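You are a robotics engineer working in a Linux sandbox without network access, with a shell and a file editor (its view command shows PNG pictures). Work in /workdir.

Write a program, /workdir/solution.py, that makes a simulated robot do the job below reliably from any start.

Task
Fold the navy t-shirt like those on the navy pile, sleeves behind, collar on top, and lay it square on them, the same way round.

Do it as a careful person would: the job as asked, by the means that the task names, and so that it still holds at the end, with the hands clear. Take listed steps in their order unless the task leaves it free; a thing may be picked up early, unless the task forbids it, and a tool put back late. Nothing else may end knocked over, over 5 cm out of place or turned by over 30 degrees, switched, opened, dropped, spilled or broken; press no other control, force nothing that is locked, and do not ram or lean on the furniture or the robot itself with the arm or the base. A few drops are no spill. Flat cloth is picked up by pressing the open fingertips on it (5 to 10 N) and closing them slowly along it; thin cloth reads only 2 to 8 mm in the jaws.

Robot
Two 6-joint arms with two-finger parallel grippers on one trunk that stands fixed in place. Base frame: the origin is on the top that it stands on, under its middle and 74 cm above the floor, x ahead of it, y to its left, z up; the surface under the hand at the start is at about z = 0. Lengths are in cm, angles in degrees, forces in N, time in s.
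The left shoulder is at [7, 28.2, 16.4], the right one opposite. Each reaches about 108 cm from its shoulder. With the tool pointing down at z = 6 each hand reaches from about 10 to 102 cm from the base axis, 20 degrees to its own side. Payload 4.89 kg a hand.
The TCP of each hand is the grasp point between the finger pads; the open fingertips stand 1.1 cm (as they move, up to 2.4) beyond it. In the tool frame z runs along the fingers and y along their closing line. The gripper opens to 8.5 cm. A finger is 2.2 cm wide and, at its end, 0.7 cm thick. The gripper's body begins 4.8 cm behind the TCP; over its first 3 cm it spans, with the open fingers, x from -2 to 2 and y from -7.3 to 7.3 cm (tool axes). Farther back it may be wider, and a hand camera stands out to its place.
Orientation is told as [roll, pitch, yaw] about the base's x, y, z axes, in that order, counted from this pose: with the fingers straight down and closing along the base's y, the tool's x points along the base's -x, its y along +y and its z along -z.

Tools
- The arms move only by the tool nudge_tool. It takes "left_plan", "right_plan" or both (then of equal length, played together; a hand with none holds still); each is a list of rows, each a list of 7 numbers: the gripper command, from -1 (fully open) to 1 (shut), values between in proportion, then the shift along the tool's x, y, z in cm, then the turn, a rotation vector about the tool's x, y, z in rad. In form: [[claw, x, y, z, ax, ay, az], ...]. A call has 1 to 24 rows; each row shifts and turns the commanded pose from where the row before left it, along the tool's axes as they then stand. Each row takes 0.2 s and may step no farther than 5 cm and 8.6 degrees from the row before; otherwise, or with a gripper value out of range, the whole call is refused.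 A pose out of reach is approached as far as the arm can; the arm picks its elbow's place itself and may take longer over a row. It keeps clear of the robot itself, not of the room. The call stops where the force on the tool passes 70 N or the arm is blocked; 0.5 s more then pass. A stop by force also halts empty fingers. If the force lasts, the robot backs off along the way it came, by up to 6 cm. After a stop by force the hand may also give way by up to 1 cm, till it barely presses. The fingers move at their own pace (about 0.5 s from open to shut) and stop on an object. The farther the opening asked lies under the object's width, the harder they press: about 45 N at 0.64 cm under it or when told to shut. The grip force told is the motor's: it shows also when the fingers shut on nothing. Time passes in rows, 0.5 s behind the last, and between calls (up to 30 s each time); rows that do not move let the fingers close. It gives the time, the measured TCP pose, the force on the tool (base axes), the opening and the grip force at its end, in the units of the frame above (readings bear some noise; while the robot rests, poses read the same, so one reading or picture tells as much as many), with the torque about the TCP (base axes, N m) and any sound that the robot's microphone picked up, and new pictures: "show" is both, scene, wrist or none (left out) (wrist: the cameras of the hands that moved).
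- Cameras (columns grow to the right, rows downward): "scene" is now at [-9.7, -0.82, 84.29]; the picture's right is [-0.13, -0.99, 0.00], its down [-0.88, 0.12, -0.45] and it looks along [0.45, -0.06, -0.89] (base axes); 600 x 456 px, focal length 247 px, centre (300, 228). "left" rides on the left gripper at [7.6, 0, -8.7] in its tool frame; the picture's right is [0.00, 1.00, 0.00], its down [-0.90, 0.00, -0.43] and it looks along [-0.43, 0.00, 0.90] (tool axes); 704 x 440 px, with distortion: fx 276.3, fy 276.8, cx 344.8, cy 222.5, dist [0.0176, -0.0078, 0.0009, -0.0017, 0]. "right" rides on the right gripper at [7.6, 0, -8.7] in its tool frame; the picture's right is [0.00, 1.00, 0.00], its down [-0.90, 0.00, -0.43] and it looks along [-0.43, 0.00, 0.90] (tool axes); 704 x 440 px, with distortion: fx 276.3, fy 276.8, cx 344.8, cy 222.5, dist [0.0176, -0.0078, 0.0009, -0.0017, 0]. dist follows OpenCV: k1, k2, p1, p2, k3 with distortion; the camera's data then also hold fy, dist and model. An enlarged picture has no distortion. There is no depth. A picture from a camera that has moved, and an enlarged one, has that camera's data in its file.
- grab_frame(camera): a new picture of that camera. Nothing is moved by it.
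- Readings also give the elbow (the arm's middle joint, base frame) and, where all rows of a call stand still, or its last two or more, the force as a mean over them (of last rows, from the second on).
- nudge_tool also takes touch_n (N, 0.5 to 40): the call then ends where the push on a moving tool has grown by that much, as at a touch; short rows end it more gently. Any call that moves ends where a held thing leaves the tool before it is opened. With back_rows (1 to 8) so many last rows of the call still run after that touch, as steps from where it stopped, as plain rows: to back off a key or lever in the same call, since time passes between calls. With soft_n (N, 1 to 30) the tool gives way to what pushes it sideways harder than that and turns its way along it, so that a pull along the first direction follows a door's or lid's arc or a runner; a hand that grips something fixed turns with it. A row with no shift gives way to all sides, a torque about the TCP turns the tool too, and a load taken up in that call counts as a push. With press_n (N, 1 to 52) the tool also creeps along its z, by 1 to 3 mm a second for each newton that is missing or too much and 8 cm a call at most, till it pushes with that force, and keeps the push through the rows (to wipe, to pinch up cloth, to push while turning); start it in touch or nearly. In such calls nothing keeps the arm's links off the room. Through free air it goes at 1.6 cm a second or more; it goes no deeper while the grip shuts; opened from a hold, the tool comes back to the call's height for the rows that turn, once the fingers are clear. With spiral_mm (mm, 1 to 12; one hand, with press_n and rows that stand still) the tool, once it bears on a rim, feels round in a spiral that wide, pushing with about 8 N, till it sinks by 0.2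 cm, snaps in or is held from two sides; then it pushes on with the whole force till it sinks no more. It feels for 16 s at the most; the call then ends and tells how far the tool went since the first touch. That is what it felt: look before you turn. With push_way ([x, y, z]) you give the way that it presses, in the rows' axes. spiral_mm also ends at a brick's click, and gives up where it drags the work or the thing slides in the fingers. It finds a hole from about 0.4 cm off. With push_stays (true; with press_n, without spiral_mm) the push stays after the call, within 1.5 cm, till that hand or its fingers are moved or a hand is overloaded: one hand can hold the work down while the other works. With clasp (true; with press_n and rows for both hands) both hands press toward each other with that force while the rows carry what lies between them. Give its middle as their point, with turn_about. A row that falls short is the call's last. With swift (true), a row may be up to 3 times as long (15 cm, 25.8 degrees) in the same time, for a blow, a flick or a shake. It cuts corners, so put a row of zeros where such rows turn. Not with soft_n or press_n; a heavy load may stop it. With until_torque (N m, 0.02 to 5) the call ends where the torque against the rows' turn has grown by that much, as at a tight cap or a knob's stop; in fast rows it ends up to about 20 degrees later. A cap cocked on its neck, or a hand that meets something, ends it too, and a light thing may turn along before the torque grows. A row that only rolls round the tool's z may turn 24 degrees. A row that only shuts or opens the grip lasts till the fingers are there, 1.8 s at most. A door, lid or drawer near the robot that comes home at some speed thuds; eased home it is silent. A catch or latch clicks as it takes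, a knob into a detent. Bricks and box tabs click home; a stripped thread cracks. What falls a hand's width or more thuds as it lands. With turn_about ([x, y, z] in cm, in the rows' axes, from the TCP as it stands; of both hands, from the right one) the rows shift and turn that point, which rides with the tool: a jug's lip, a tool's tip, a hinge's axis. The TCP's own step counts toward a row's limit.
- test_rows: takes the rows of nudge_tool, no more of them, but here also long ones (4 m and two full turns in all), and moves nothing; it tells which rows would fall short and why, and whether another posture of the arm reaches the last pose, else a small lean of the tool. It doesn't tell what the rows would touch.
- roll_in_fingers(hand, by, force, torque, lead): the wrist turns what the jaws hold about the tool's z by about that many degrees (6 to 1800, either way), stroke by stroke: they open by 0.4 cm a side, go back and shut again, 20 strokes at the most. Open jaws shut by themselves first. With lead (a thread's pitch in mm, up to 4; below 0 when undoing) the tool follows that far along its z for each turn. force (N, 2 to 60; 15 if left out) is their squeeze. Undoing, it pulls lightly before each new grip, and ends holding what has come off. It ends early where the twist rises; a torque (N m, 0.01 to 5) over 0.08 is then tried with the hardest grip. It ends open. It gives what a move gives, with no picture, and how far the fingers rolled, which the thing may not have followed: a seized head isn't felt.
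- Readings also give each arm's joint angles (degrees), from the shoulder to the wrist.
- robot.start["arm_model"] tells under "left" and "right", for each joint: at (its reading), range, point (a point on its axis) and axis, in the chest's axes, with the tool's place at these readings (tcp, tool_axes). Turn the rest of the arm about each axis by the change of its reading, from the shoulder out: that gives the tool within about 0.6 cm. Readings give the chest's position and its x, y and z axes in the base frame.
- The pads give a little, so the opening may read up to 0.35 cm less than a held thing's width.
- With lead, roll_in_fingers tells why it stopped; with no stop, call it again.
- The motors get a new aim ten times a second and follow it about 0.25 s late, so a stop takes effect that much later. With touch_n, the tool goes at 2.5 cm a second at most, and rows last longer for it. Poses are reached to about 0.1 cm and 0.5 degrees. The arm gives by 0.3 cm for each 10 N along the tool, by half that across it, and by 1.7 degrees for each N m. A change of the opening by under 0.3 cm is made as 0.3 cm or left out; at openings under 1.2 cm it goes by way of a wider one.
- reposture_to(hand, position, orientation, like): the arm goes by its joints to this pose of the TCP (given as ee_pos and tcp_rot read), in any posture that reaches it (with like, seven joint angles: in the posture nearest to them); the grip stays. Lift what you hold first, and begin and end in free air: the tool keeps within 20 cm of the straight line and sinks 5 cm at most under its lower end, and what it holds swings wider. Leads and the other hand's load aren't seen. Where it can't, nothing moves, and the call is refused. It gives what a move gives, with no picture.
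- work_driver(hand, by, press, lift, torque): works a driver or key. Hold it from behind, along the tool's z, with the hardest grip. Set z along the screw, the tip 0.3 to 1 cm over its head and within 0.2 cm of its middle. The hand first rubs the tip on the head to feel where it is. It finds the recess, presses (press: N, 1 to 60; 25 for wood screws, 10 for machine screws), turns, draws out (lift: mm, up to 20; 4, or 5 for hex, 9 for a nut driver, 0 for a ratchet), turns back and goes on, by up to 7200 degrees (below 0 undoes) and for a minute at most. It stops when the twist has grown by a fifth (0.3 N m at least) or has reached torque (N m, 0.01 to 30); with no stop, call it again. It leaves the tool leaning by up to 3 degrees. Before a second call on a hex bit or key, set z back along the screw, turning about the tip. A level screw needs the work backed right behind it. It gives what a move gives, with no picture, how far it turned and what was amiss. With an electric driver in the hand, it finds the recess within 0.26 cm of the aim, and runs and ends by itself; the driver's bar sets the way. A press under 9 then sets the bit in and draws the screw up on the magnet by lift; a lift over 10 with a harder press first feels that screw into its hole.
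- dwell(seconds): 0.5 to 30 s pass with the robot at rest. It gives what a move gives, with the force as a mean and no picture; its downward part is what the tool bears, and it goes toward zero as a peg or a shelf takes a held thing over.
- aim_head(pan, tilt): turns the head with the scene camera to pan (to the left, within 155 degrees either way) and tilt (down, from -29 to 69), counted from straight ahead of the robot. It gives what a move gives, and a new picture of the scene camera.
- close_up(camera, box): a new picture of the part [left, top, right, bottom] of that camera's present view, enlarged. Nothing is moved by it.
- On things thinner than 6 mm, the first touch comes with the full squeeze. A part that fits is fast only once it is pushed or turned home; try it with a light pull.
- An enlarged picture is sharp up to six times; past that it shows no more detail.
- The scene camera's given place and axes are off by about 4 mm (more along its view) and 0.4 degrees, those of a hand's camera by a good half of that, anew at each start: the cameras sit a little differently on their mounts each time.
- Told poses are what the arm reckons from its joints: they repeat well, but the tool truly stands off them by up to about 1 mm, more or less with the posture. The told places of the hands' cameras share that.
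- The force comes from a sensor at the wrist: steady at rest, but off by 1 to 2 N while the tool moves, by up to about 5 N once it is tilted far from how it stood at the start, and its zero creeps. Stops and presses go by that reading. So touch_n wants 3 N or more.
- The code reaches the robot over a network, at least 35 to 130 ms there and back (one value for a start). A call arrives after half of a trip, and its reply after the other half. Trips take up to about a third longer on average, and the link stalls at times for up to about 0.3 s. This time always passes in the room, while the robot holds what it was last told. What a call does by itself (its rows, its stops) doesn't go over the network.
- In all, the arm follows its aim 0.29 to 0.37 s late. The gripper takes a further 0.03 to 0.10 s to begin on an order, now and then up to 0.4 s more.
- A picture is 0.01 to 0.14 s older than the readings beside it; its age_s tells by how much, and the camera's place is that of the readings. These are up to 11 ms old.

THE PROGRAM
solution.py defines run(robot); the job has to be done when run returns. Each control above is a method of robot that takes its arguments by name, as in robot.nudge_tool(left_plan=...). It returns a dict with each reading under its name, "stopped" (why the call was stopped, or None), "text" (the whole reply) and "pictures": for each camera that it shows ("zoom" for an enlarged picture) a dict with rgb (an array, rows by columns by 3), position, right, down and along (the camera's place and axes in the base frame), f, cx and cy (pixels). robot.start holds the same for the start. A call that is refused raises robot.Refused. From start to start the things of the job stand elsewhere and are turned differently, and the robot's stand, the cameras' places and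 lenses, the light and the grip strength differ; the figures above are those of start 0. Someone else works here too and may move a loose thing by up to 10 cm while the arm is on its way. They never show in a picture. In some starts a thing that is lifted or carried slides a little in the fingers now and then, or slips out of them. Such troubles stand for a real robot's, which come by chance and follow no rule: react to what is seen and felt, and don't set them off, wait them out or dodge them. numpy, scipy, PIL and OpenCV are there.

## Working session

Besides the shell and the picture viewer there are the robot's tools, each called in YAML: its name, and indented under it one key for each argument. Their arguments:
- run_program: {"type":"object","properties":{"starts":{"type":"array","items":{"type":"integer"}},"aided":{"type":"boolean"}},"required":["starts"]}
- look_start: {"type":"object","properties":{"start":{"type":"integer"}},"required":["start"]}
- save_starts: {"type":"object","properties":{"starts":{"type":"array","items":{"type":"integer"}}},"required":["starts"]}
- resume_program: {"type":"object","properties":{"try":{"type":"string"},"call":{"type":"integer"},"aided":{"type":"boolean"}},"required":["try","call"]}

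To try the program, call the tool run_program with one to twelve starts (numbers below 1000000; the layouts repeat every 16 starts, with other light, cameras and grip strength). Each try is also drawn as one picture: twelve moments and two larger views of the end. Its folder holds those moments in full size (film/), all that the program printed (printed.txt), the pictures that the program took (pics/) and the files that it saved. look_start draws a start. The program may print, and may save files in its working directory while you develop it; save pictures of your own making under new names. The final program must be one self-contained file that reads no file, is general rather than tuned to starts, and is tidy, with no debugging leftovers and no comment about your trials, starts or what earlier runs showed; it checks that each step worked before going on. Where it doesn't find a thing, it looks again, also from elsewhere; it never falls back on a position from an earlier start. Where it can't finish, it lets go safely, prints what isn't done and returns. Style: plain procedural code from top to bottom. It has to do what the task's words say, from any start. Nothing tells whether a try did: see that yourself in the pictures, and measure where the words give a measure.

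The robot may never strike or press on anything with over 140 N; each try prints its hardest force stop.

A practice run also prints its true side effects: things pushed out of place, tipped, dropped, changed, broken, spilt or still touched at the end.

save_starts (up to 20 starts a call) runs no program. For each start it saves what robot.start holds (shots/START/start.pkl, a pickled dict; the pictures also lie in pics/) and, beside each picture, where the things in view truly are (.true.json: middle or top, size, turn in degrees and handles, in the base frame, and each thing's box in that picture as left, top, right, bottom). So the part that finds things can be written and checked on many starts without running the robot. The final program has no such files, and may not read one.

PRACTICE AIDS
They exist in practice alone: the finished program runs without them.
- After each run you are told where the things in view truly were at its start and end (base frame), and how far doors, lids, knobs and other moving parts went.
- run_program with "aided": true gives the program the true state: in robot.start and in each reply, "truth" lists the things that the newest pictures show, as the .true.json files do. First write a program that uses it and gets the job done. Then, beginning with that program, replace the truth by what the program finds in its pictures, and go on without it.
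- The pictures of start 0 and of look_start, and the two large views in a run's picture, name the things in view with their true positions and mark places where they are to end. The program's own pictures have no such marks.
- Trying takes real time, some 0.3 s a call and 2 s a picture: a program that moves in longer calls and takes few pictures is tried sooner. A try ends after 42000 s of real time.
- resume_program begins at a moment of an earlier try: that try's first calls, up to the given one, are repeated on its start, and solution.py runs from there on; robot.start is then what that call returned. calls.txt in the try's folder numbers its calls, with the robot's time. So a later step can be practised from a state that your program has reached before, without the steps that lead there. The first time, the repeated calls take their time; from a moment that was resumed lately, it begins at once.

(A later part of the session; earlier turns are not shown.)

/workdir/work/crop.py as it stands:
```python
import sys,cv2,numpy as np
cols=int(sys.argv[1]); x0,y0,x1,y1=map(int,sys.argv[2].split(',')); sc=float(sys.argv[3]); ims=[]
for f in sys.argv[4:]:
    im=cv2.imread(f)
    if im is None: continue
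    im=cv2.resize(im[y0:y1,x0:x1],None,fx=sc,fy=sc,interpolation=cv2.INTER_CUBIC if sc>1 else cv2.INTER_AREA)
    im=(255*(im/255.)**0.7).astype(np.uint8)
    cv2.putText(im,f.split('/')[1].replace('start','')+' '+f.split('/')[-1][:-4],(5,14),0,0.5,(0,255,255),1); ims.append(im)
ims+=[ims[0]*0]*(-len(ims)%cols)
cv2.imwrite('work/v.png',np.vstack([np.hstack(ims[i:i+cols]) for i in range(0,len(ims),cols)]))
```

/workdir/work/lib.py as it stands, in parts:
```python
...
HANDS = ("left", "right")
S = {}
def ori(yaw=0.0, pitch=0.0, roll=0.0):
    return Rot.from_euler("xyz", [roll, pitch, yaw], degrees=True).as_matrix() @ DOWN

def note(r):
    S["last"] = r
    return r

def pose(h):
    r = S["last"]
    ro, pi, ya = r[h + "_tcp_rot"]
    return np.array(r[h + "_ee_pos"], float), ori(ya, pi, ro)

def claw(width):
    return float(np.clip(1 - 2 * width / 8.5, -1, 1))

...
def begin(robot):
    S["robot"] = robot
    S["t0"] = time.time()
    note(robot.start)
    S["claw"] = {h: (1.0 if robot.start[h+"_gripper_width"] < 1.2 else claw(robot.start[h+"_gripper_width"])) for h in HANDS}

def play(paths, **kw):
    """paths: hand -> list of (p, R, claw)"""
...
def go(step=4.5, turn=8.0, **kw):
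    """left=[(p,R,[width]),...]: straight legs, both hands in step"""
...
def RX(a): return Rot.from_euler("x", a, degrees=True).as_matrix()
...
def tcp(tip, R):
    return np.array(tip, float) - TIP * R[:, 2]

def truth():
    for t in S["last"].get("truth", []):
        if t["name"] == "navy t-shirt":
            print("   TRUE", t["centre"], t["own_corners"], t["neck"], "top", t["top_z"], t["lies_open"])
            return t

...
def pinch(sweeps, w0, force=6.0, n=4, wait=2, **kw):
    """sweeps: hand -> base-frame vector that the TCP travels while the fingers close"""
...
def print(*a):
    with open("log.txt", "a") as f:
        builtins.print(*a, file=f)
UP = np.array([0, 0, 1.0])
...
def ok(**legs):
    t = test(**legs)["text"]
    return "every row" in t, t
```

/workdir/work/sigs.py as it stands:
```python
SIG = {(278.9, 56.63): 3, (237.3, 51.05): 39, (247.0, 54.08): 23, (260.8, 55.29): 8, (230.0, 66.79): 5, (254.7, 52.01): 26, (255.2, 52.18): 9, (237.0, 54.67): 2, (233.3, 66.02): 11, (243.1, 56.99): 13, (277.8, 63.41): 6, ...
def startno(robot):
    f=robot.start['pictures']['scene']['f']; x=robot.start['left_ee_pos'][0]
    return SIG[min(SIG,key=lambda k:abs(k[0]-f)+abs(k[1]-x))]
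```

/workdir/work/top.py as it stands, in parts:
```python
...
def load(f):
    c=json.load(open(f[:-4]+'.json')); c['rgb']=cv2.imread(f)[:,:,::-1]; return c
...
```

```bash
cd /workdir; cat > work/kin.py <<'E'
import numpy as np
from scipy.spatial.transform import Rotation as Rot
Z=np.array([0,0,1.])
PILES = [(32.2,-34.9,-15),(36.5,-28.4,-6),(34.6,-39.6,-12),(26.6,-24.3,12),(26.6,-32.5,19),(29.7,-48.2,-15),(35.1,-27,-5),(37.2,-39.5,-12),(23.5,-22.7,-14),(27.7,-25.3,-10),(29.9,-35.4,21),(38.3,-39.4,-6),(31.4,-33.4,-1),(32.7,-40.5,-23),(24.2,-20.6,-19),(27.4,-25.9,1)]
def unit(a): return np.array([np.cos(np.radians(a)),np.sin(np.radians(a)),0])
def about(ax,d): return Rot.from_rotvec(np.array(ax,float)*np.radians(d)).as_matrix()
def ik(s,tcp,zt):
    "s=+1 left, -1 right"
    B=np.array([6,42*s,16.4]); W3=tcp-24.2*zt; d=W3-B; rr=np.hypot(d[0],d[1])
    if rr<13.5: return None
    th=np.arctan2(d[1],d[0])+s*np.arcsin(13.4/rr)
    r=np.array([np.cos(th),np.sin(th),0]); l=np.array([-np.sin(th),np.cos(th),0]); o=-s*l
    a5=np.cross(zt,l); a5/=np.linalg.norm(a5)
    W2=W3-10*a5; W1=W2-12.7*o; v=W1-B; x,z=v@r,v[2]; D=np.hypot(x,z)
    out=dict(pan=np.degrees(th),D=D,B=B,o=o,r=r,W1=W1,W2=W2,W3=W3,tcp=tcp,zt=zt)
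    if D>81.6 or D<11.8: out['E']=None; return out
    a=np.arctan2(z,x)+np.arccos((42.5**2+D*D-39.2**2)/(2*42.5*D))
    out['E']=B+42.5*(np.cos(a)*r+np.sin(a)*Z); out['q2']=90-np.degrees(a)
    return out
def caps(k):
    B,o,E=k['B'],k['o'],k['E']
    return dict(base=(B-16*Z,B+2*Z,6.5),house=(B+3.8*o,B+15.8*o,6),upper=(B+13.8*o,E+13.8*o,5),elbow=(E+2.7*o,E+14.7*o,5.5),fore=(E+.7*o,k['W1'],3.8),
      w1=(k['W1']-2*k['o'],k['W2']-.7*o,4),w2=(k['W2']-(k['W3']-k['W2'])*.1,k['W3']+(k['W3']-k['W2'])*.1,4),w3=(k['W3']-2*k['zt'],k['tcp']-9*k['zt'],4))
def segd(a,b,c,d):
    t=np.linspace(0,1,25)[:,None]; P=a+(b-a)*t; Q=c+(d-c)*t
    return np.sqrt(((P[:,None]-Q[None])**2).sum(2).min())
if __name__=='__main__':
    for i,(cx,cy,a) in enumerate(PILES):
        C=np.array([cx,cy,0]); e=unit(a); n=unit(a+90); N=C-11.45*e
        line=f'{i:2d}'
        for rho in (0,15,30):
            line+=' |'
            for tau in (0,20,40,60):
                zt=about(n,tau)@about(e,-rho)@(-Z)
                k=ik(-1,N-7.2*n+26*Z-2.35*zt,zt); kl=ik(1,N+7.2*n+27*Z-2.35*zt,zt)
                if k is None or k['E'] is None: line+='   -  '; continue
                cp=caps(k)
                cl=min(segd(*cp[m][:2],N-9.5*n+z*Z,N+9.5*n+z*Z)-cp[m][2] for m in ('base','house','upper','fore') for z in (8,16.4,24))
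                line+=f' {cl:4.1f}'+('*' if kl['E'] is None else ' ')
        print(line)
E
python3 work/kin.py
```

```text
 0 | -5.9   0.5   2.1   2.8* |  5.9   6.0   6.0   6.0  |  6.2   6.2   6.2   6.2 
 1 |  7.7   9.1   9.7   9.9  | 12.4  12.1  12.0  11.9  | 12.4  12.4  12.4  12.4 
 2 | -2.5   2.2   4.1*  5.0* |  4.1   6.4   7.3   7.7  |  9.5   9.5   9.5   9.5 
 3 | -5.8   0.5   2.2   2.9  |  5.5   5.9   6.0   6.1  |  6.4   6.4   6.4   6.4 
 4 |   -   -5.7  -4.4  -2.6  |   -   -4.0  -0.9   0.3  | -4.3   1.3   2.5   3.0 
 5 | -5.8  -5.5* -1.9* -0.2* |   -   -1.8   1.2   2.3* | -2.9   2.6   4.0   4.6 
 6 |  7.0   8.2   8.7   9.0  | 11.5  11.2  11.0  10.9  | 11.6  11.6  11.6  11.6 
 7 |  2.3   5.8   7.3*  8.1* |  8.2   9.7  10.4  10.7  | 12.1  12.1  12.1  12.1 
 8 |  1.2  -2.4  -3.5  -3.9  |  5.1   2.2   0.4  -0.6  |  6.2   4.4   2.9   1.9 
 9 |  0.1   0.6   0.8   0.8  |  5.5   4.2   3.5   3.1  |  6.3   5.8   5.1   4.7 
10 | -5.8  -4.7  -1.0   0.6  | -5.8  -1.5   1.5   2.7  | -5.8   2.2   3.8   4.5 
11 |  3.3   6.6   8.3*  9.1* |  8.0  10.1  11.0  11.5  | 13.3  13.6  13.8  13.9 
12 | -5.8  -0.4   1.8   2.8  |  1.6   4.4   5.3   5.7  |  7.3   7.3   7.3   7.3 
13 |   -   -0.2   1.7*  2.6* |  3.9   5.1   5.5   5.7* |  6.3   6.3   6.3   6.3 
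14 |  5.7   0.4  -2.2  -3.2  |  8.1   4.7   2.0   0.5  |  8.9   6.8   4.8   3.5 
15 |   -   -0.0   1.3   1.9  |  5.1   4.8   4.7   4.6  |  5.5   5.5   5.5   5.5 
```

```bash
cd /workdir; cat >> work/lib.py <<'E'

def project(c, P):
    d = P - np.array(c["position"]); z = d @ np.array(c["along"])
    x, y = d @ np.array(c["right"]) / z, d @ np.array(c["down"]) / z
    bad = z <= 1
    if c.get("dist") is not None:
        k1, k2, p1, p2, k3 = c["dist"]; r = x * x + y * y; g = 1 + k1 * r + k2 * r * r + k3 * r ** 3
        x, y = x * g + 2 * p1 * x * y + p2 * (r + 2 * x * x), y * g + p1 * (r + 2 * y * y) + 2 * p2 * x * y
        bad |= r > 3
    return np.where(bad, -1e4, c["cx"] + c["f"] * x), c["cy"] + c.get("fy", c["f"]) * y

def navy_points(c, z, near, reach=32, res=0.15):
    g = np.arange(-reach, reach, res)
    X, Y = np.meshgrid(near[0] + g, near[1] + g, indexing="ij")
    u, v = project(c, np.dstack([X, Y, np.full_like(X, z)]))
    im = cv2.remap(cv2.GaussianBlur(np.asarray(c["rgb"], np.float32), (0, 0), 0.8), (u - .5).astype("f4"), (v - .5).astype("f4"), cv2.INTER_LINEAR) + 1
    r, gg, b = im[..., 0], im[..., 1], im[..., 2]
    m = ((b > 1.22 * r) & (b > 1.22 * gg) & (gg < 1.4 * r) & (b > 25)).astype(np.uint8)
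    m = cv2.morphologyEx(m, cv2.MORPH_OPEN, np.ones((3, 3), np.uint8))
    m = cv2.morphologyEx(m, cv2.MORPH_CLOSE, np.ones((7, 7), np.uint8))
    n, lab, st, ce = cv2.connectedComponentsWithStats(m)
    best = max(range(1, n), key=lambda i: st[i, 4] / (1 + (np.hypot(*(ce[i] - len(g) / 2)) * res / 10) ** 2))
    k = lab == best
    return np.c_[X[k], Y[k]]

def box_of(P, heading):
    (cx, cy), _, a = cv2.minAreaRect(P.astype("f4"))
    a = heading + (a - heading + 45) % 90 - 45
    C = np.array([cx, cy, 0]); U = (P - C[:2]) @ unit(a)[:2]; W = (P - C[:2]) @ unit(a + 90)[:2]
    return C, a, U, W

def upright(cam_side):
    c = np.array(cam_side, float); z = -UP
    return np.c_[c, np.cross(z, c), z]
E
cat > work/e6.py <<'E'
PILES = [(32.2,-34.9,-15),(36.5,-28.4,-6),(34.6,-39.6,-12),(26.6,-24.3,12),(26.6,-32.5,19),(29.7,-48.2,-15),(35.1,-27,-5),(37.2,-39.5,-12),(23.5,-22.7,-14),(27.7,-25.3,-10),(29.9,-35.4,21),(38.3,-39.4,-6),(31.4,-33.4,-1),(32.7,-40.5,-23),(24.2,-20.6,-19),(27.4,-25.9,1)]
Y0 = {0:2,2:2,7:2,10:2,13:2,1:12,3:12,6:12,8:12,9:12,14:12,15:12,4:7,12:7,11:-3,5:-8}
DRY = False
class Stop(Exception): pass
def W():
    r = S["last"]; return f"t={r['clock']} w={r['left_gripper_width']},{r['right_gripper_width']} z={r['left_ee_pos'][2]},{r['right_ee_pos'][2]} Fz={r['left_wrist_force'][2]},{r['right_wrist_force'][2]} {r['stopped'] or ''}"
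def check(tag, **legs):
    legs = {h: v[:24] for h, v in legs.items()}
    g, t = ok(**legs)
    if not g:
        print(tag, "INFEASIBLE", t.replace("\n", " | ")[:260])
    return g
def thin(path, k=2):
    return [x[:2] for x in path[k - 1::k]]

def turn_over(G, n, w, V, tag, pre=None, force=6):
    """G: hand -> (pin, b, R0, R1, end)"""
    app, arcs, sw = {}, {}, {}
    for h, (pin, b, R0, R1, end) in G.items():
        c = pin - b * w / 2
        sw[h] = b * w / 2
        app[h] = (pre[h] if pre else []) + [(tcp(c + 4 * UP, R0), R0, w), (tcp(c - 0.1 * UP, R0), R0, w)]
        d = np.linalg.norm((end - pin)[:2]) / 2
        rv = Rot.from_matrix(R0.T @ R1).as_rotvec()
        out = []
        for i in range(1, n + 1):
            f = i / n; a = np.pi * f
            g = 0.5 * (1 - np.cos(a)) * 0.3 + 0.7 * f
            tip = pin + (end - pin) * [g, g, f] + UP * 0.7 * d * np.sin(a) * (1 - 0.25 * f)
            R = R0 @ Rot.from_rotvec(rv * f).as_matrix()
            out.append((tcp(tip, R), R, 1.0))
        p = out[-1][0]; cw = claw(1.8); dn = -V.get("dn", 0) * UP
        out += [(p + b * 0.05, R1, 1.0), (p + b * 0.3, R1, cw), (p + b * 0.9 + dn, R1, cw)] + [(p + b * k + dn, R1, cw) for k in (2.2, 3.6, 5.0)] + [(p + b * 6 + 2 * UP, R1, cw), (p + b * 6 + 6 * UP, R1, cw)]
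        arcs[h] = out
    if not check(tag, **{h: app[h] + thin(arcs[h]) for h in G}):
        if DRY: return
        raise Stop
    if DRY:
        go(**{h: app[h][:-1] + [(arcs[h][-1][0], arcs[h][-1][1])] for h in G}); return
    go(**app)
    pinch(sw, w, force=force, show="wrist" if tag == "hem" else "none"); print(tag, "pinch", W())
    play({h: a[:n] for h, a in arcs.items()}, show="wrist" if tag == "hem" else "none"); print(tag, "over", W())
    if S["last"]["stopped"]: raise Stop
    play({h: a[n:] for h, a in arcs.items()})

def look(h, x, y, z=17, other=None, show="wrist"):
    o = "right" if h == "left" else "left"
    legs = {h: [([x + 4, y, z], ori(0), 8.5)]}
    if other is not None: legs[o] = [(other, ori(0), 8.5)]
    return go(**legs, show=show)["pictures"][h]

def run(robot):
    try: job(robot)
    except Stop: print("stopped")

def job(robot):
    begin(robot)
    no = startno(robot); lay = no % 16
    V = dict(p=3.0, w=4.0, hv=7.0, hp=3.0, hw=4.0, he=42.7, sf=5, s0=0, rate=15, al=0, rg=0, pf=6, pw=4.5, te=0, re=None, one=None, tau=35, rho=27)
    V.update({0: dict(), 16: dict(rg=27, dn=0.4, sf=8, te=35), 32: dict(one="collar", p=3.5, w=4.5, hv=6),
              2: dict(al=10, sf=3, s0=90, p=4, w=5), 18: dict(al=10, rg=15, pf=10, te=35, hp=4, hw=5, rate=23), 34: dict(one="fold", dn=0.4, hv=6),
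              7: dict(he=41.5, pw=5.5, rg=15, sf=12, p=3.5, w=4.5), 23: dict(he=43.7, al=15, te=20, dn=0.4, hv=8), 39: dict(one="side", p=4, w=5, dn=0.4),
              10: dict(al=8, rg=27, pf=10, s0=90, sf=8, hp=2.5, hw=3.5), 26: dict(pf=12, pw=3.5, te=35, rate=8, hv=5), 13: dict(al=20, pw=5.5, rg=15, te=50, s0=45, p=3.5, w=4.5, dn=0.4)}.get(no, {}))
    print(no, V)
    y0 = Y0[lay]; hx = 10 if lay == 12 else 15
    X = np.array([1., 0, 0]); Y = np.array([0, 1., 0])
    for s in (1, -1):
        hc = np.array([hx, y0 + s * 16.6, 0]); sc = np.array([hx + 33.7, y0 + s * 25.75, 0])
        if not DRY:
            t = truth(); oc = np.array(t["own_corners"])
            hc = oc[1 if s > 0 else 0].copy(); sc = oc[2 if s > 0 else 3] + [-0.9, s * 0.55, 0]; y0 = t["neck"][1]
        b = -s * Y; G = {}
        for h, pin, hh in (("left", hc + 1.3 * X, 1.0), ("right", sc - 0.3 * X, 1.0 + 0.3 * (s < 0))):
            pin = pin + b * V["p"]; pin[2] = 0.35
            G[h] = (pin, b, ori(0), ori(0), np.array([pin[0], 2 * (y0 + s * 9.6) - pin[1], hh]))
        if not DRY:
            turn_over(G, 11, V["w"], V, "side", pre=dict(left=[([34, 18, 16], ori(0), 4)], right=[([56, -2, 18], ori(0), 4)]) if s > 0 else None)
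        go(left=[([hx + 9, y0 + 1, 12], ori(0), 8.5)], right=[([hx + 43, y0 - 2, 14], ori(0), 8.5)], show="wrist")
    if DRY:
        hx = max(hx, 15); nk = hx + 43.4; hxs = {1: hx, -1: hx}
    else:
        t = truth(); oc = np.array(t["own_corners"]); nk = t["neck"][0]
        P = navy_points(S["last"]["pictures"]["left"], 0.4, [hx + 10, y0])
        Q = P[P[:, 0] < hx + 8]; y0 = (Q[:, 1].min() + Q[:, 1].max()) / 2
        hxs = {s: Q[abs(Q[:, 1] - y0 - s * V["hv"]) < 1.1, 0].min() for s in (1, -1)}
        print("strip", y0, np.ptp(Q[:, 1]), hxs)
    G = {}
    for h, s in (("left", 1), ("right", -1)):
        R = upright(s * Y); R0 = RX(8) @ R if (y0 > 10 and s > 0) else R
        G[h] = (np.array([hxs[s] + V["hp"], y0 + s * V["hv"], 0.45]), X, R0, R, np.array([nk - 43.4 + V["he"] - V["hp"], y0 + s * V["hv"], 1.6]))
    turn_over(G, 15, V["hw"], V, "hem", pre=dict(left=[([28, y0 + 13, 14], ori(-45), 4)], right=[([40, y0 - 13, 14], ori(45), 4)]))
    pic = look("left", nk - 10, y0, other=[50, y0 - 28, 22], show="both"); truth()
    C, a = np.array([nk - 10, y0, 0]), 0
    if not DRY:
        C, a, U, Wd = box_of(navy_points(pic, 0.8, C), 0); print("packet", C.round(1), round(a, 1), np.ptp(U).round(1), np.ptp(Wd).round(1))
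    zo = 4 if DRY else 0
    if V["one"] and not DRY:
        return single(V, C, a, U, Wd)
    # spin
    y_start = 90 if V["s0"] == 0 else 180 - V["s0"] * (V["s0"] == 45) * 1.0
    y_start = {0: 90, 45: 45, 90: 0}[V["s0"]]
    R = ori(y_start + a)
    go(left=[(C + [0, 0, 8], R, 8.5), (C + [0, 0, 1.1 + 1.6 + zo], R, 8.5)]); 
    n = int(np.ceil((180 + a) / V["rate"])); d = np.radians(180 + a) / n
    rows = [[-1, 0, 0, 0, 0, 0, 0]] * 3 + [[-1, 0, 0, 0, 0, 0, d]] * n
    for i in range(0, len(rows), 24):
        note(robot.nudge_tool(left_plan=rows[i:i + 24], **({} if DRY else dict(press_n=V["sf"])), show="wrist"))
    print("spin", W(), S["last"]["left_tcp_rot"], S["last"]["left_joint angles"][-1])
    p, R = pose("left")
    go(left=[(p + 6 * UP, R)])
    go(left=[([C[0] + 4, C[1], 17], ori(-90), 8.5), (None, ori(0))], turn=8.5, show="both"); pic = S["last"]["pictures"]["left"]; truth()
    ends = {1: -10.4, -1: -10.4}; a = 0
    if not DRY:
        C, a, U, Wd = box_of(navy_points(pic, 0.8, C), 0); print("packet", C.round(1), round(a, 1), np.ptp(U).round(1), np.ptp(Wd).round(1))
        ends = {s: U[abs(Wd - s * 7.2) < 1.1].min() for s in (1, -1)}; print(ends)
    e, nn = unit(a), unit(a + 90)
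    cx, cy, pa = PILES[lay]; PC = np.array([cx, cy, 6.2]); pe, pn = unit(pa), unit(pa + 90)
    w = V["pw"]; app = {}; sw = {}; carry = {}; down = {}; off = {}
    L = 11.45 - (ends[1] + ends[-1]) / 2 + 0.8 - w if DRY else U.max() - (ends[1] + ends[-1]) / 2 + 0.8 - w
    re = V["rg"] if V["re"] is None else V["re"]
    if pa is not None and cy < -38 + 0: re = max(re, 12)
    for h, s in (("left", 1), ("right", -1)):
        Rg = about(nn, -V["al"]) @ about(e, -V["rg"]) @ upright(s * nn)
        sh = s * 7.2 - 0.6 * (V["rg"] > 0)
        c = C + (ends[s] - 0.8 + w / 2) * e + sh * nn + UP * (0.9 + 1.1 * np.sin(np.radians(V["rg"])) + zo)
        app[h] = [(C + s * 14 * nn - 5 * e + 15 * UP, about(UP, s * 30) @ upright(s * nn), w), (tcp(c + 4 * UP, Rg), Rg, w), (tcp(c, Rg), Rg, w)]
        sw[h] = e * w / 2
        pin = c + sw[h]
        Rh = lambda tau, rho: about(pn, tau) @ about(pe, -rho) @ upright(s * pn)
        T = lambda u, z, R: (tcp(PC + (u - 11.45) * pe + sh * pn + z * UP, R), R)
        R1 = about(e, -V["rg"]) @ upright(s * nn)
        carry[h] = [(tcp(pin + 5 * UP + 1.5 * e, Rg), Rg), (tcp(pin + 12 * e + (L - 3) * UP, R1), R1), (tcp(pin + 12 * e + (L + 9) * UP, R1), R1),
                    T(9, L + 3.5, Rh(V["tau"] * .6, V["rho"])), T(0.3, L + 2.5, Rh(V["tau"], V["rho"]))]
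        he = 1.6 + 1.1 * np.sin(np.radians(re)) + 0.5 * np.sin(np.radians(V["te"]))
        Re = Rh(V["te"], re)
        down[h] = [T(0.8, L, Rh(V["tau"], V["rho"])), T(L * .45, L * .62, Rh(V["tau"], V["rho"])), T(L - 3, 5.5, Rh((V["tau"] + V["te"]) / 2, (V["rho"] + re) / 2)), T(L, he, Re)]
        p = down[h][-1][0]; cw = claw(2.2)
        off[h] = [(p + pe * 0.05, Re, 1.0), (p + pe * 0.3, Re, cw), (p + pe * 0.9, Re, cw)] + [(p + pe * k, Re, cw) for k in (2.2, 3.6, 5.0)] + [(p + pe * 6 + 2 * UP, Re, cw), (p + pe * 6 + 6 * UP, Re, cw)]
    good = check("carry", **{h: app[h] + carry[h] + down[h] + thin(off[h], 4) for h in HANDS})
    if not good and not DRY: raise Stop
    if not good: return
    go(**app, show="wrist")
    if not DRY:
        pinch(sw, w, force=V["pf"], show="wrist")
    S["claw"] = dict(left=1.0, right=1.0)
    print("grip", W())
    go(**{h: v[:3] for h, v in carry.items()}, step=3, show="both"); print("hang", W()); truth()
    if S["last"]["stopped"]: raise Stop
    go(**{h: v[3:] for h, v in carry.items()}, step=3, turn=6, show="both"); print("edge", W(), S["last"]["right_joint angles"]); truth()
    if S["last"]["stopped"]: raise Stop
    go(**down, step=2.5, show="both"); print("laid", W()); truth()
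    play(off)
    go(left=[([cx + 12, cy + 34, 24], ori(0), 8.5)], right=[([cx + 9, cy, 24], ori(0), 8.5)], show="both"); print("end", W()); truth()

def single(V, C, a, U, Wd):
    h = "left"; w = 4.5
    b = {"collar": unit(a + 180), "fold": unit(a), "side": unit(a - 90)}[V["one"]]
    along = U * (b @ unit(a)) + Wd * (b @ unit(a + 90)); across = U * (b @ unit(a + 90)) - Wd * (b @ unit(a))
    edge = along[abs(across) < 1.1].min(); L = along.max() - edge - w + 0.8
    R0 = about(np.cross(UP, b), -8) @ (ori(a) if V["one"] == "side" else ori(a + 90))
    c = C + (edge - 0.8 + w / 2) * b + 0.9 * UP
    go(left=[(tcp(c + 6 * UP, R0), R0, w), (tcp(c, R0), R0, w)])
    pinch({h: b * w / 2}, w, force=8, show="wrist"); print("grip", W())
    R1 = ori(a) if V["one"] == "side" else ori(a + 90)
    top = C * [1, 1, 0] + (L + 4) * UP
    go(left=[(tcp(c + 5 * UP + 3 * b, R0), R0), (tcp(top, R1), R1)], step=3, show="both"); print("hang", W()); truth()
    if S["last"]["stopped"]: raise Stop
    if V["one"] != "side":
        go(left=[(None, ori(0)), (None, ori(-90))], show="both"); R1 = ori(-90); b = unit(0) if V["one"] == "collar" else unit(180)
    else:
        b = unit(-90)
    N = np.array([42, C[1], 0]) - b * L / 2
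    T = lambda u, z: (tcp(N + u * b + z * UP, R1), R1)
    go(left=[T(0, L + 2.5), T(0.8, L), T(L * .45, L * .62), T(L - 3, 5.5), T(L, 1.6)], step=2.5, show="both"); print("laid", W())
    p = pose(h)[0]; cw = claw(2.2)
    play({h: [(p + b * 0.05, R1, 1.0), (p + b * 0.3, R1, cw), (p + b * 0.9, R1, cw)] + [(p + b * k, R1, cw) for k in (2.2, 3.6, 5.0)] + [(p + b * 6 + 2 * UP, R1, cw), (p + b * 6 + 6 * UP, R1, cw)]})
    look("left", 42, C[1], show="both"); truth()
E
cat work/lib.py work/sigs.py work/e6.py | sed 's/^DRY = False/DRY = True/' > solution.py; python3 -c "import ast;ast.parse(open('solution.py').read())"
```

```text
(no output)
```

run_program:
  starts: [16,4,5,8,10,13,14,23]

```text
start 16: the program ran to its end; ended at 46 s after 16 calls; force stops 0; side effects: none; picture: runs/008_start16/film.png
truly, at the start (base frame, cm): navy t-shirt middle [38.1, 2.0, 0.2], its own corners (two of the hem, then the upper outer ends) [[15.0, -14.7, 0.2], [15.0, 18.6, 0.2], [49.6, 27.2, 0.3], [49.6, -23.2, 0.3]], the middle of its top edge [58.4, 2.0, 0.2], 100% lying open; mailing bags pack middle [62.5, 45.0, 1.8], turned -90.0 degrees; tissue paper pack middle [62.5, -41.0, 1.8], turned -90.0 degrees; folded red t-shirt middle [36.5, 40.8, 3.1], turned -89.0 degrees; folded navy t-shirt middle [32.2, -34.9, 5.2], turned -105.0 degrees; folded red t-shirt middle [36.9, 40.1, 1.0], turned -91.0 degrees; folded navy t-shirt middle [32.0, -35.4, 3.1], turned -103.0 degrees
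truly, at the end (base frame, cm): navy t-shirt middle [38.1, 2.0, 0.2], its own corners (two of the hem, then the upper outer ends) [[15.0, -14.7, 0.2], [15.0, 18.6, 0.2], [49.6, 27.2, 0.3], [49.6, -23.2, 0.3]], the middle of its top edge [58.4, 2.0, 0.2], 100% lying open; folded navy t-shirt middle [32.2, -34.9, 5.2], turned -105.0 degrees; folded navy t-shirt middle [32.0, -35.4, 3.1], turned -103.0 degrees; folded navy t-shirt middle [32.4, -35.9, 1.0], turned -106.0 degrees; tissue paper pack middle [62.5, -41.0, 1.8], turned -90.0 degrees

start 4: the program ran to its end; ended at 47 s after 16 calls; force stops 0; side effects: none; picture: runs/008_start4/film.png
truly, at the start (base frame, cm): navy t-shirt middle [38.1, 7.0, 0.2], its own corners (two of the hem, then the upper outer ends) [[15.0, -9.7, 0.2], [15.0, 23.6, 0.2], [49.6, 32.2, 0.3], [49.6, -18.2, 0.3]], the middle of its top edge [58.4, 7.0, 0.2], 100% lying open; mailing bags pack middle [62.5, 50.0, 1.8], turned -90.0 degrees; tissue paper pack middle [62.5, -36.0, 1.8], turned -90.0 degrees; folded red t-shirt middle [36.5, 45.8, 3.1], turned -89.0 degrees; folded red t-shirt middle [36.9, 45.1, 1.0], turned -91.0 degrees; folded navy t-shirt middle [26.6, -32.5, 5.2], turned -71.0 degrees; folded navy t-shirt middle [26.5, -32.7, 3.1], turned -70.0 degrees; folded navy t-shirt middle [27.3, -32.8, 1.0], turned -72.0 degrees
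truly, at the end (base frame, cm): navy t-shirt middle [38.1, 7.0, 0.2], its own corners (two of the hem, then the upper outer ends) [[15.0, -9.7, 0.2], [15.0, 23.6, 0.2], [49.6, 32.2, 0.3], [49.6, -18.2, 0.3]], the middle of its top edge [58.4, 7.0, 0.2], 100% lying open; folded navy t-shirt middle [26.6, -32.5, 5.2], turned -71.0 degrees; folded navy t-shirt middle [26.5, -32.7, 3.1], turned -70.0 degrees; folded navy t-shirt middle [27.3, -32.8, 1.0], turned -72.0 degrees; tissue paper pack middle [62.5, -36.0, 1.8], turned -90.0 degrees
truly, parts that move: lens cleaner pump slides from 0 (shut) to 6 (open) mm: -0 at the start, -0 to -0 on the way, -0 at the end

start 5: the program ran to its end; ended at 24 s after 10 calls; force stops 0; side effects: none; picture: runs/008_start5/film.png
truly, at the start (base frame, cm): navy t-shirt middle [38.1, -8.0, 0.2], its own corners (two of the hem, then the upper outer ends) [[15.0, -24.7, 0.2], [15.0, 8.6, 0.2], [49.6, 17.2, 0.3], [49.6, -33.2, 0.3]], the middle of its top edge [58.4, -8.0, 0.2], 100% lying open; mailing bags pack middle [62.5, 35.0, 1.8], turned -90.0 degrees; tissue paper pack middle [62.5, -51.0, 1.8], turned -90.0 degrees; folded navy t-shirt middle [29.7, -48.2, 5.2], turned -105.0 degrees; folded navy t-shirt middle [29.4, -48.6, 3.1], turned -103.0 degrees; folded navy t-shirt middle [29.9, -49.1, 1.0], turned -106.0 degrees; folded red t-shirt middle [36.5, 30.8, 3.1], turned -89.0 degrees; folded red t-shirt middle [36.9, 30.1, 1.0], turned -91.0 degrees
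truly, at the end (base frame, cm): navy t-shirt middle [38.1, -8.0, 0.2], its own corners (two of the hem, then the upper outer ends) [[15.0, -24.7, 0.2], [15.0, 8.6, 0.2], [49.6, 17.2, 0.3], [49.6, -33.2, 0.3]], the middle of its top edge [58.4, -8.0, 0.2], 100% lying open; tissue paper pack middle [62.5, -51.0, 1.8], turned -90.0 degrees; folded navy t-shirt middle [29.7, -48.2, 5.2], turned -105.0 degrees; folded navy t-shirt middle [29.4, -48.6, 3.1], turned -103.0 degrees; folded navy t-shirt middle [29.9, -49.1, 1.0], turned -106.0 degrees; folded red t-shirt middle [36.5, 30.8, 3.1], turned -89.0 degrees; folded red t-shirt middle [36.9, 30.1, 1.0], turned -91.0 degrees

start 8: the program ran to its end; ended at 46 s after 16 calls; force stops 0; side effects: none; picture: runs/008_start8/film.png
truly, at the start (base frame, cm): navy t-shirt middle [38.1, 12.0, 0.2], its own corners (two of the hem, then the upper outer ends) [[15.0, -4.7, 0.2], [15.0, 28.6, 0.2], [49.6, 37.2, 0.3], [49.6, -13.2, 0.3]], the middle of its top edge [58.4, 12.0, 0.2], 100% lying open; mailing bags pack middle [62.5, 55.0, 1.8], turned -90.0 degrees; folded red t-shirt middle [36.5, 50.8, 3.1], turned -89.0 degrees; tissue paper pack middle [62.5, -31.0, 1.8], turned -90.0 degrees; folded red t-shirt middle [36.9, 50.1, 1.0], turned -91.0 degrees; folded navy t-shirt middle [23.5, -22.7, 5.2], turned -104.0 degrees; folded navy t-shirt middle [23.3, -23.3, 3.1], turned -103.0 degrees
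truly, at the end (base frame, cm): navy t-shirt middle [38.1, 12.0, 0.2], its own corners (two of the hem, then the upper outer ends) [[15.0, -4.7, 0.2], [15.0, 28.6, 0.2], [49.6, 37.2, 0.3], [49.6, -13.2, 0.3]], the middle of its top edge [58.4, 12.0, 0.2], 100% lying open; folded navy t-shirt middle [23.5, -22.7, 5.2], turned -104.0 degrees; folded navy t-shirt middle [23.3, -23.3, 3.1], turned -103.0 degrees; folded navy t-shirt middle [23.7, -23.8, 1.0], turned -105.0 degrees; tissue paper pack middle [62.5, -31.0, 1.8], turned -90.0 degrees; folded red t-shirt middle [36.5, 50.8, 3.1], turned -89.0 degrees

start 10: the program ran to its end; ended at 47 s after 16 calls; force stops 0; side effects: none; picture: runs/008_start10/film.png
truly, at the start (base frame, cm): navy t-shirt middle [38.1, 2.0, 0.2], its own corners (two of the hem, then the upper outer ends) [[15.0, -14.7, 0.2], [15.0, 18.6, 0.2], [49.6, 27.2, 0.3], [49.6, -23.2, 0.3]], the middle of its top edge [58.4, 2.0, 0.2], 100% lying open; folded red t-shirt middle [36.5, 40.8, 3.1], turned -89.0 degrees; folded red t-shirt middle [36.9, 40.1, 1.0], turned -91.0 degrees; mailing bags pack middle [62.5, 45.0, 1.8], turned -90.0 degrees; tissue paper pack middle [62.5, -41.0, 1.8], turned -90.0 degrees; folded navy t-shirt middle [29.9, -35.4, 5.2], turned -69.0 degrees; folded navy t-shirt middle [29.8, -35.7, 3.1], turned -68.0 degrees; folded navy t-shirt middle [30.6, -35.8, 1.0], turned -70.0 degrees
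truly, at the end (base frame, cm): navy t-shirt middle [38.1, 2.0, 0.2], its own corners (two of the hem, then the upper outer ends) [[15.0, -14.7, 0.2], [15.0, 18.6, 0.2], [49.6, 27.2, 0.3], [49.6, -23.2, 0.3]], the middle of its top edge [58.4, 2.0, 0.2], 100% lying open; folded navy t-shirt middle [29.9, -35.4, 5.2], turned -69.0 degrees; folded navy t-shirt middle [29.8, -35.7, 3.1], turned -68.0 degrees; folded navy t-shirt middle [30.6, -35.8, 1.0], turned -70.0 degrees; tissue paper pack middle [62.5, -41.0, 1.8], turned -90.0 degrees

start 13: the program ran to its end; ended at 23 s after 10 calls; force stops 0; side effects: none; picture: runs/008_start13/film.png
truly, at the start (base frame, cm): navy t-shirt middle [38.1, 2.0, 0.2], its own corners (two of the hem, then the upper outer ends) [[15.0, -14.7, 0.2], [15.0, 18.6, 0.2], [49.6, 27.2, 0.3], [49.6, -23.2, 0.3]], the middle of its top edge [58.4, 2.0, 0.2], 100% lying open; tissue paper pack middle [62.5, -41.0, 1.8], turned -90.0 degrees; mailing bags pack middle [62.5, 45.0, 1.8], turned -90.0 degrees; folded navy t-shirt middle [32.7, -40.5, 5.2], turned -113.0 degrees; folded red t-shirt middle [36.5, 40.8, 3.1], turned -89.0 degrees; folded red t-shirt middle [36.9, 40.1, 1.0], turned -91.0 degrees; folded navy t-shirt middle [32.4, -40.3, 3.1], turned -112.0 degrees; folded navy t-shirt middle [32.7, -40.8, 1.0], turned -115.0 degrees
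truly, at the end (base frame, cm): navy t-shirt middle [38.1, 2.0, 0.2], its own corners (two of the hem, then the upper outer ends) [[15.0, -14.7, 0.2], [15.0, 18.6, 0.2], [49.6, 27.2, 0.3], [49.6, -23.2, 0.3]], the middle of its top edge [58.4, 2.0, 0.2], 100% lying open; folded navy t-shirt middle [32.7, -40.5, 5.2], turned -113.0 degrees; tissue paper pack middle [62.5, -41.0, 1.8], turned -90.0 degrees; folded navy t-shirt middle [32.4, -40.3, 3.1], turned -112.0 degrees; folded navy t-shirt middle [32.7, -40.8, 1.0], turned -115.0 degrees; folded red t-shirt middle [36.5, 40.8, 3.1], turned -89.0 degrees; folded red t-shirt middle [36.9, 40.1, 1.0], turned -91.0 degrees

start 14: the program ran to its end; ended at 44 s after 16 calls; force stops 0; side effects: none; picture: runs/008_start14/film.png
truly, at the start (base frame, cm): navy t-shirt middle [38.1, 12.0, 0.2], its own corners (two of the hem, then the upper outer ends) [[15.0, -4.7, 0.2], [15.0, 28.6, 0.2], [49.6, 37.2, 0.3], [49.6, -13.2, 0.3]], the middle of its top edge [58.4, 12.0, 0.2], 100% lying open; folded red t-shirt middle [36.5, 50.8, 3.1], turned -89.0 degrees; mailing bags pack middle [62.5, 55.0, 1.8], turned -90.0 degrees; folded red t-shirt middle [36.9, 50.1, 1.0], turned -91.0 degrees; tissue paper pack middle [62.5, -31.0, 1.8], turned -90.0 degrees; folded navy t-shirt middle [24.2, -20.6, 5.2], turned -109.0 degrees; folded navy t-shirt middle [23.9, -20.7, 3.1], turned -108.0 degrees
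truly, at the end (base frame, cm): navy t-shirt middle [38.1, 12.0, 0.2], its own corners (two of the hem, then the upper outer ends) [[15.0, -4.7, 0.2], [15.0, 28.6, 0.2], [49.6, 37.2, 0.3], [49.6, -13.2, 0.3]], the middle of its top edge [58.4, 12.0, 0.2], 100% lying open; folded navy t-shirt middle [24.2, -20.6, 5.2], turned -109.0 degrees; folded navy t-shirt middle [23.9, -20.7, 3.1], turned -108.0 degrees; folded navy t-shirt middle [24.3, -21.2, 1.0], turned -110.0 degrees; tissue paper pack middle [62.5, -31.0, 1.8], turned -90.0 degrees; folded red t-shirt middle [36.5, 50.8, 3.1], turned -89.0 degrees; folded red t-shirt middle [36.9, 50.1, 1.0], turned -91.0 degrees

start 23: the program ran to its end; ended at 24 s after 10 calls; force stops 0; side effects: none; picture: runs/008_start23/film.png
truly, at the start (base frame, cm): navy t-shirt middle [38.1, 2.0, 0.2], its own corners (two of the hem, then the upper outer ends) [[15.0, -14.7, 0.2], [15.0, 18.6, 0.2], [49.6, 27.2, 0.3], [49.6, -23.2, 0.3]], the middle of its top edge [58.4, 2.0, 0.2], 100% lying open; mailing bags pack middle [62.5, 45.0, 1.8], turned -90.0 degrees; folded red t-shirt middle [36.5, 40.8, 3.1], turned -89.0 degrees; folded red t-shirt middle [36.9, 40.1, 1.0], turned -91.0 degrees; tissue paper pack middle [62.5, -41.0, 1.8], turned -90.0 degrees; folded navy t-shirt middle [37.2, -39.5, 5.2], turned -102.0 degrees; folded navy t-shirt middle [37.0, -40.1, 3.1], turned -101.0 degrees; folded navy t-shirt middle [37.4, -40.6, 1.0], turned -104.0 degrees
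truly, at the end (base frame, cm): navy t-shirt middle [38.1, 2.0, 0.2], its own corners (two of the hem, then the upper outer ends) [[15.0, -14.7, 0.2], [15.0, 18.6, 0.2], [49.6, 27.2, 0.3], [49.6, -23.2, 0.3]], the middle of its top edge [58.4, 2.0, 0.2], 100% lying open; folded navy t-shirt middle [37.2, -39.5, 5.2], turned -102.0 degrees; folded navy t-shirt middle [37.0, -40.1, 3.1], turned -101.0 degrees; tissue paper pack middle [62.5, -41.0, 1.8], turned -90.0 degrees; folded navy t-shirt middle [37.4, -40.6, 1.0], turned -104.0 degrees; folded red t-shirt middle [36.5, 40.8, 3.1], turned -89.0 degrees; folded red t-shirt middle [36.9, 40.1, 1.0], turned -91.0 degrees
```

```bash
cd /workdir; for d in runs/008_*; do echo $d; grep -h -E "INFEAS|edge|spin|laid" $d/log.txt | cut -c1-330; done; python3 work/crop.py 4 150,60,520,330 1 $(for n in 4 8 10 14; do ls runs/008_start$n/pics/*scene.png | tail -3 | head -2; done)
```

```text
runs/008_start10
spin t=19.0 w=8.53,8.53 z=6.77,22.01 Fz=0.4,0.7  [0.3, -0.2, 179.7] -150.4
edge t=36.9 w=0.0,0.0 z=28.44,28.7 Fz=-0.1,-1.3  [-4.3, -36.0, 0.0, 127.5, 71.3, 129.3, -116.3]
laid t=40.4 w=0.0,0.0 z=10.43,10.45 Fz=-0.2,0.6 
runs/008_start13
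spin t=17.9 w=8.53,8.53 z=6.72,21.97 Fz=0.0,-0.2  [0.3, 0.0, -135.3] -105.2
carry INFEASIBLE left hand would fall short: row 11, 12, 13, 14 (row 11: joint 3 at its end (1 is at the shoulder); short by 1.7 cm and 2.0 degrees; no clear posture reaches the last pose from here)
runs/008_start14
spin t=19.3 w=8.53,8.53 z=6.69,21.97 Fz=0.8,-0.7  [-0.2, -0.2, -90.5] -70.2
edge t=34.8 w=0.0,0.0 z=28.65,28.78 Fz=-2.2,-0.1  [25.5, -21.6, 0.0, 115.5, 50.6, 88.2, -54.5]
laid t=38.4 w=0.0,0.0 z=10.18,10.12 Fz=0.8,0.4 
runs/008_start16
spin t=20.4 w=8.52,8.52 z=6.69,22.05 Fz=-0.8,-0.3  [-0.3, -0.1, -89.9] -59.9
edge t=36.4 w=0.0,0.0 z=28.64,28.52 Fz=-1.0,-0.8  [-5.8, -25.7, 0.0, 119.1, 55.1, 111.6, -82.0]
laid t=39.8 w=0.0,0.0 z=10.25,10.26 Fz=-0.9,-0.3 
runs/008_start23
spin t=19.3 w=8.5,8.47 z=6.72,21.89 Fz=-0.3,-0.2  [-0.1, 0.1, -90.1] -60.1
carry INFEASIBLE left hand would fall short: row 14 (row 14: joint 3 at its end (1 is at the shoulder); short by 4.2 cm and 0.0 degrees; no clear posture reaches the last pose from here; it does with the tool turned by [-28.0, 6.0, 10.0] degrees about the base axes)
runs/008_start4
spin t=22.0 w=8.53,8.53 z=6.77,21.89 Fz=-0.4,0.3  [-0.3, -0.1, -90.1] -64.7
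edge t=37.6 w=0.0,0.0 z=28.4,28.5 Fz=0.0,-2.1  [4.1, -37.7, 0.0, 126.6, 61.8, 124.7, -104.9]
laid t=41.1 w=0.0,0.0 z=10.15,10.14 Fz=0.2,0.6 
runs/008_start5
spin t=19.6 w=8.51,8.48 z=6.68,21.99 Fz=-0.2,0.1  [-0.3, -0.1, -90.0] -52.1
carry INFEASIBLE left hand would fall short: row 14 (row 14: joint 3 at its end (1 is at the shoulder); short by 0.8 cm and 0.0 degrees; no clear posture reaches the last pose from here; it does with the tool turned by [-8.0, -28.0, 6.0] degrees about the base axes)
runs/008_start8
spin t=21.4 w=8.52,8.47 z=6.63,22.05 Fz=-0.1,0.2  [-0.3, 0.1, -90.0] -69.5
edge t=36.9 w=0.0,0.0 z=28.46,28.63 Fz=-0.8,-0.1  [22.6, -25.0, 0.0, 117.7, 49.7, 93.5, -61.2]
laid t=40.5 w=0.0,0.0 z=10.13,10.16 Fz=-0.1,0.4 
```

View /workdir/work/v.png

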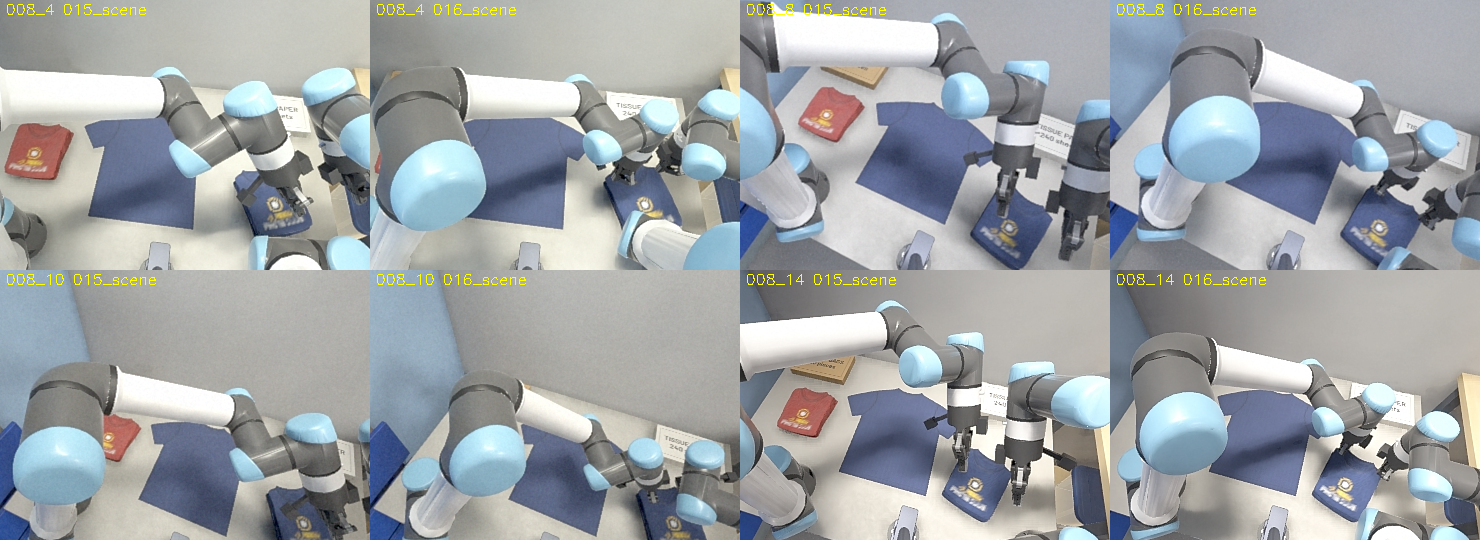

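```bash
cd /workdir; python3 - <<'E'
s=open('work/e6.py').read()
a=s.index('    re = V["rg"] if V["re"]'); b=s.index('    go(**app, show="wrist")')
body=s[s.index('    for h, s in (("left", 1), ("right", -1)):\n        Rg'):s.index('    good = check("carry"')]
new='    for te, re in [(V["te"], V["rg"]), (V["te"], max(15, V["rg"])), (V["te"], 28), (V["te"] / 2, 28), (0, 28), (0, 36)]:\n'+''.join('    '+l+'\n' for l in body.replace('V["te"]','te').splitlines())+'''        good, _ = ok(**{h: app[h] + carry[h] + down[h] + thin(off[h], 4) for h in HANDS})
        if good: break
    print("end pose", te, re, good, "L", round(L, 1), "" if good else _[:200])
    if not good: raise Stop
'''
open('work/e6.py','w').write(s[:a]+new+s[b:])
E
cat work/lib.py work/sigs.py work/e6.py > solution.py; python3 -c "import ast;ast.parse(open('solution.py').read())"; python3 - <<'E'
import sys; sys.path.insert(0,'/workdir/work'); import os; os.chdir('/workdir')
exec(open('work/lib.py').read().split('import builtins')[0]); exec('def project'+open('work/lib.py').read().split('def project')[1])
def unit(a): return np.array([np.cos(np.radians(a)), np.sin(np.radians(a)), 0.0])
from top import load
c=load('runs/006_start10/pics/015_left.png'); P=navy_points(c,0.4,[25,2]); Q=P[P[:,0]<23]; print(Q.min(0),Q.max(0)); print(box_of(P,0)[:2])
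import pickle; s=pickle.load(open('shots/0/start.pkl','rb')); print({k:v for k,v in s['pictures']['left'].items() if k!='rgb'})
E
```

```text
[15.05 -7.5 ] [23.   11.55]
(array([33.86552429,  2.42689896,  0.        ]), 1.6602822542190552)
{'position': array([59.87, 33.24, 32.9 ]), 'right': array([-9.0e-04,  1.0e+00, -1.5e-03]), 'down': array([0.9022, 0.0015, 0.4314]), 'along': array([ 4.314e-01, -8.000e-04, -9.022e-01]), 'f': 276.3, 'cx': 344.8, 'cy': 222.5, 'fy': 276.8, 'dist': array([ 0.0176, -0.0078,  0.0009, -0.0017,  0.    ]), 'model': 'radial', 'age_s': 0.043}
```

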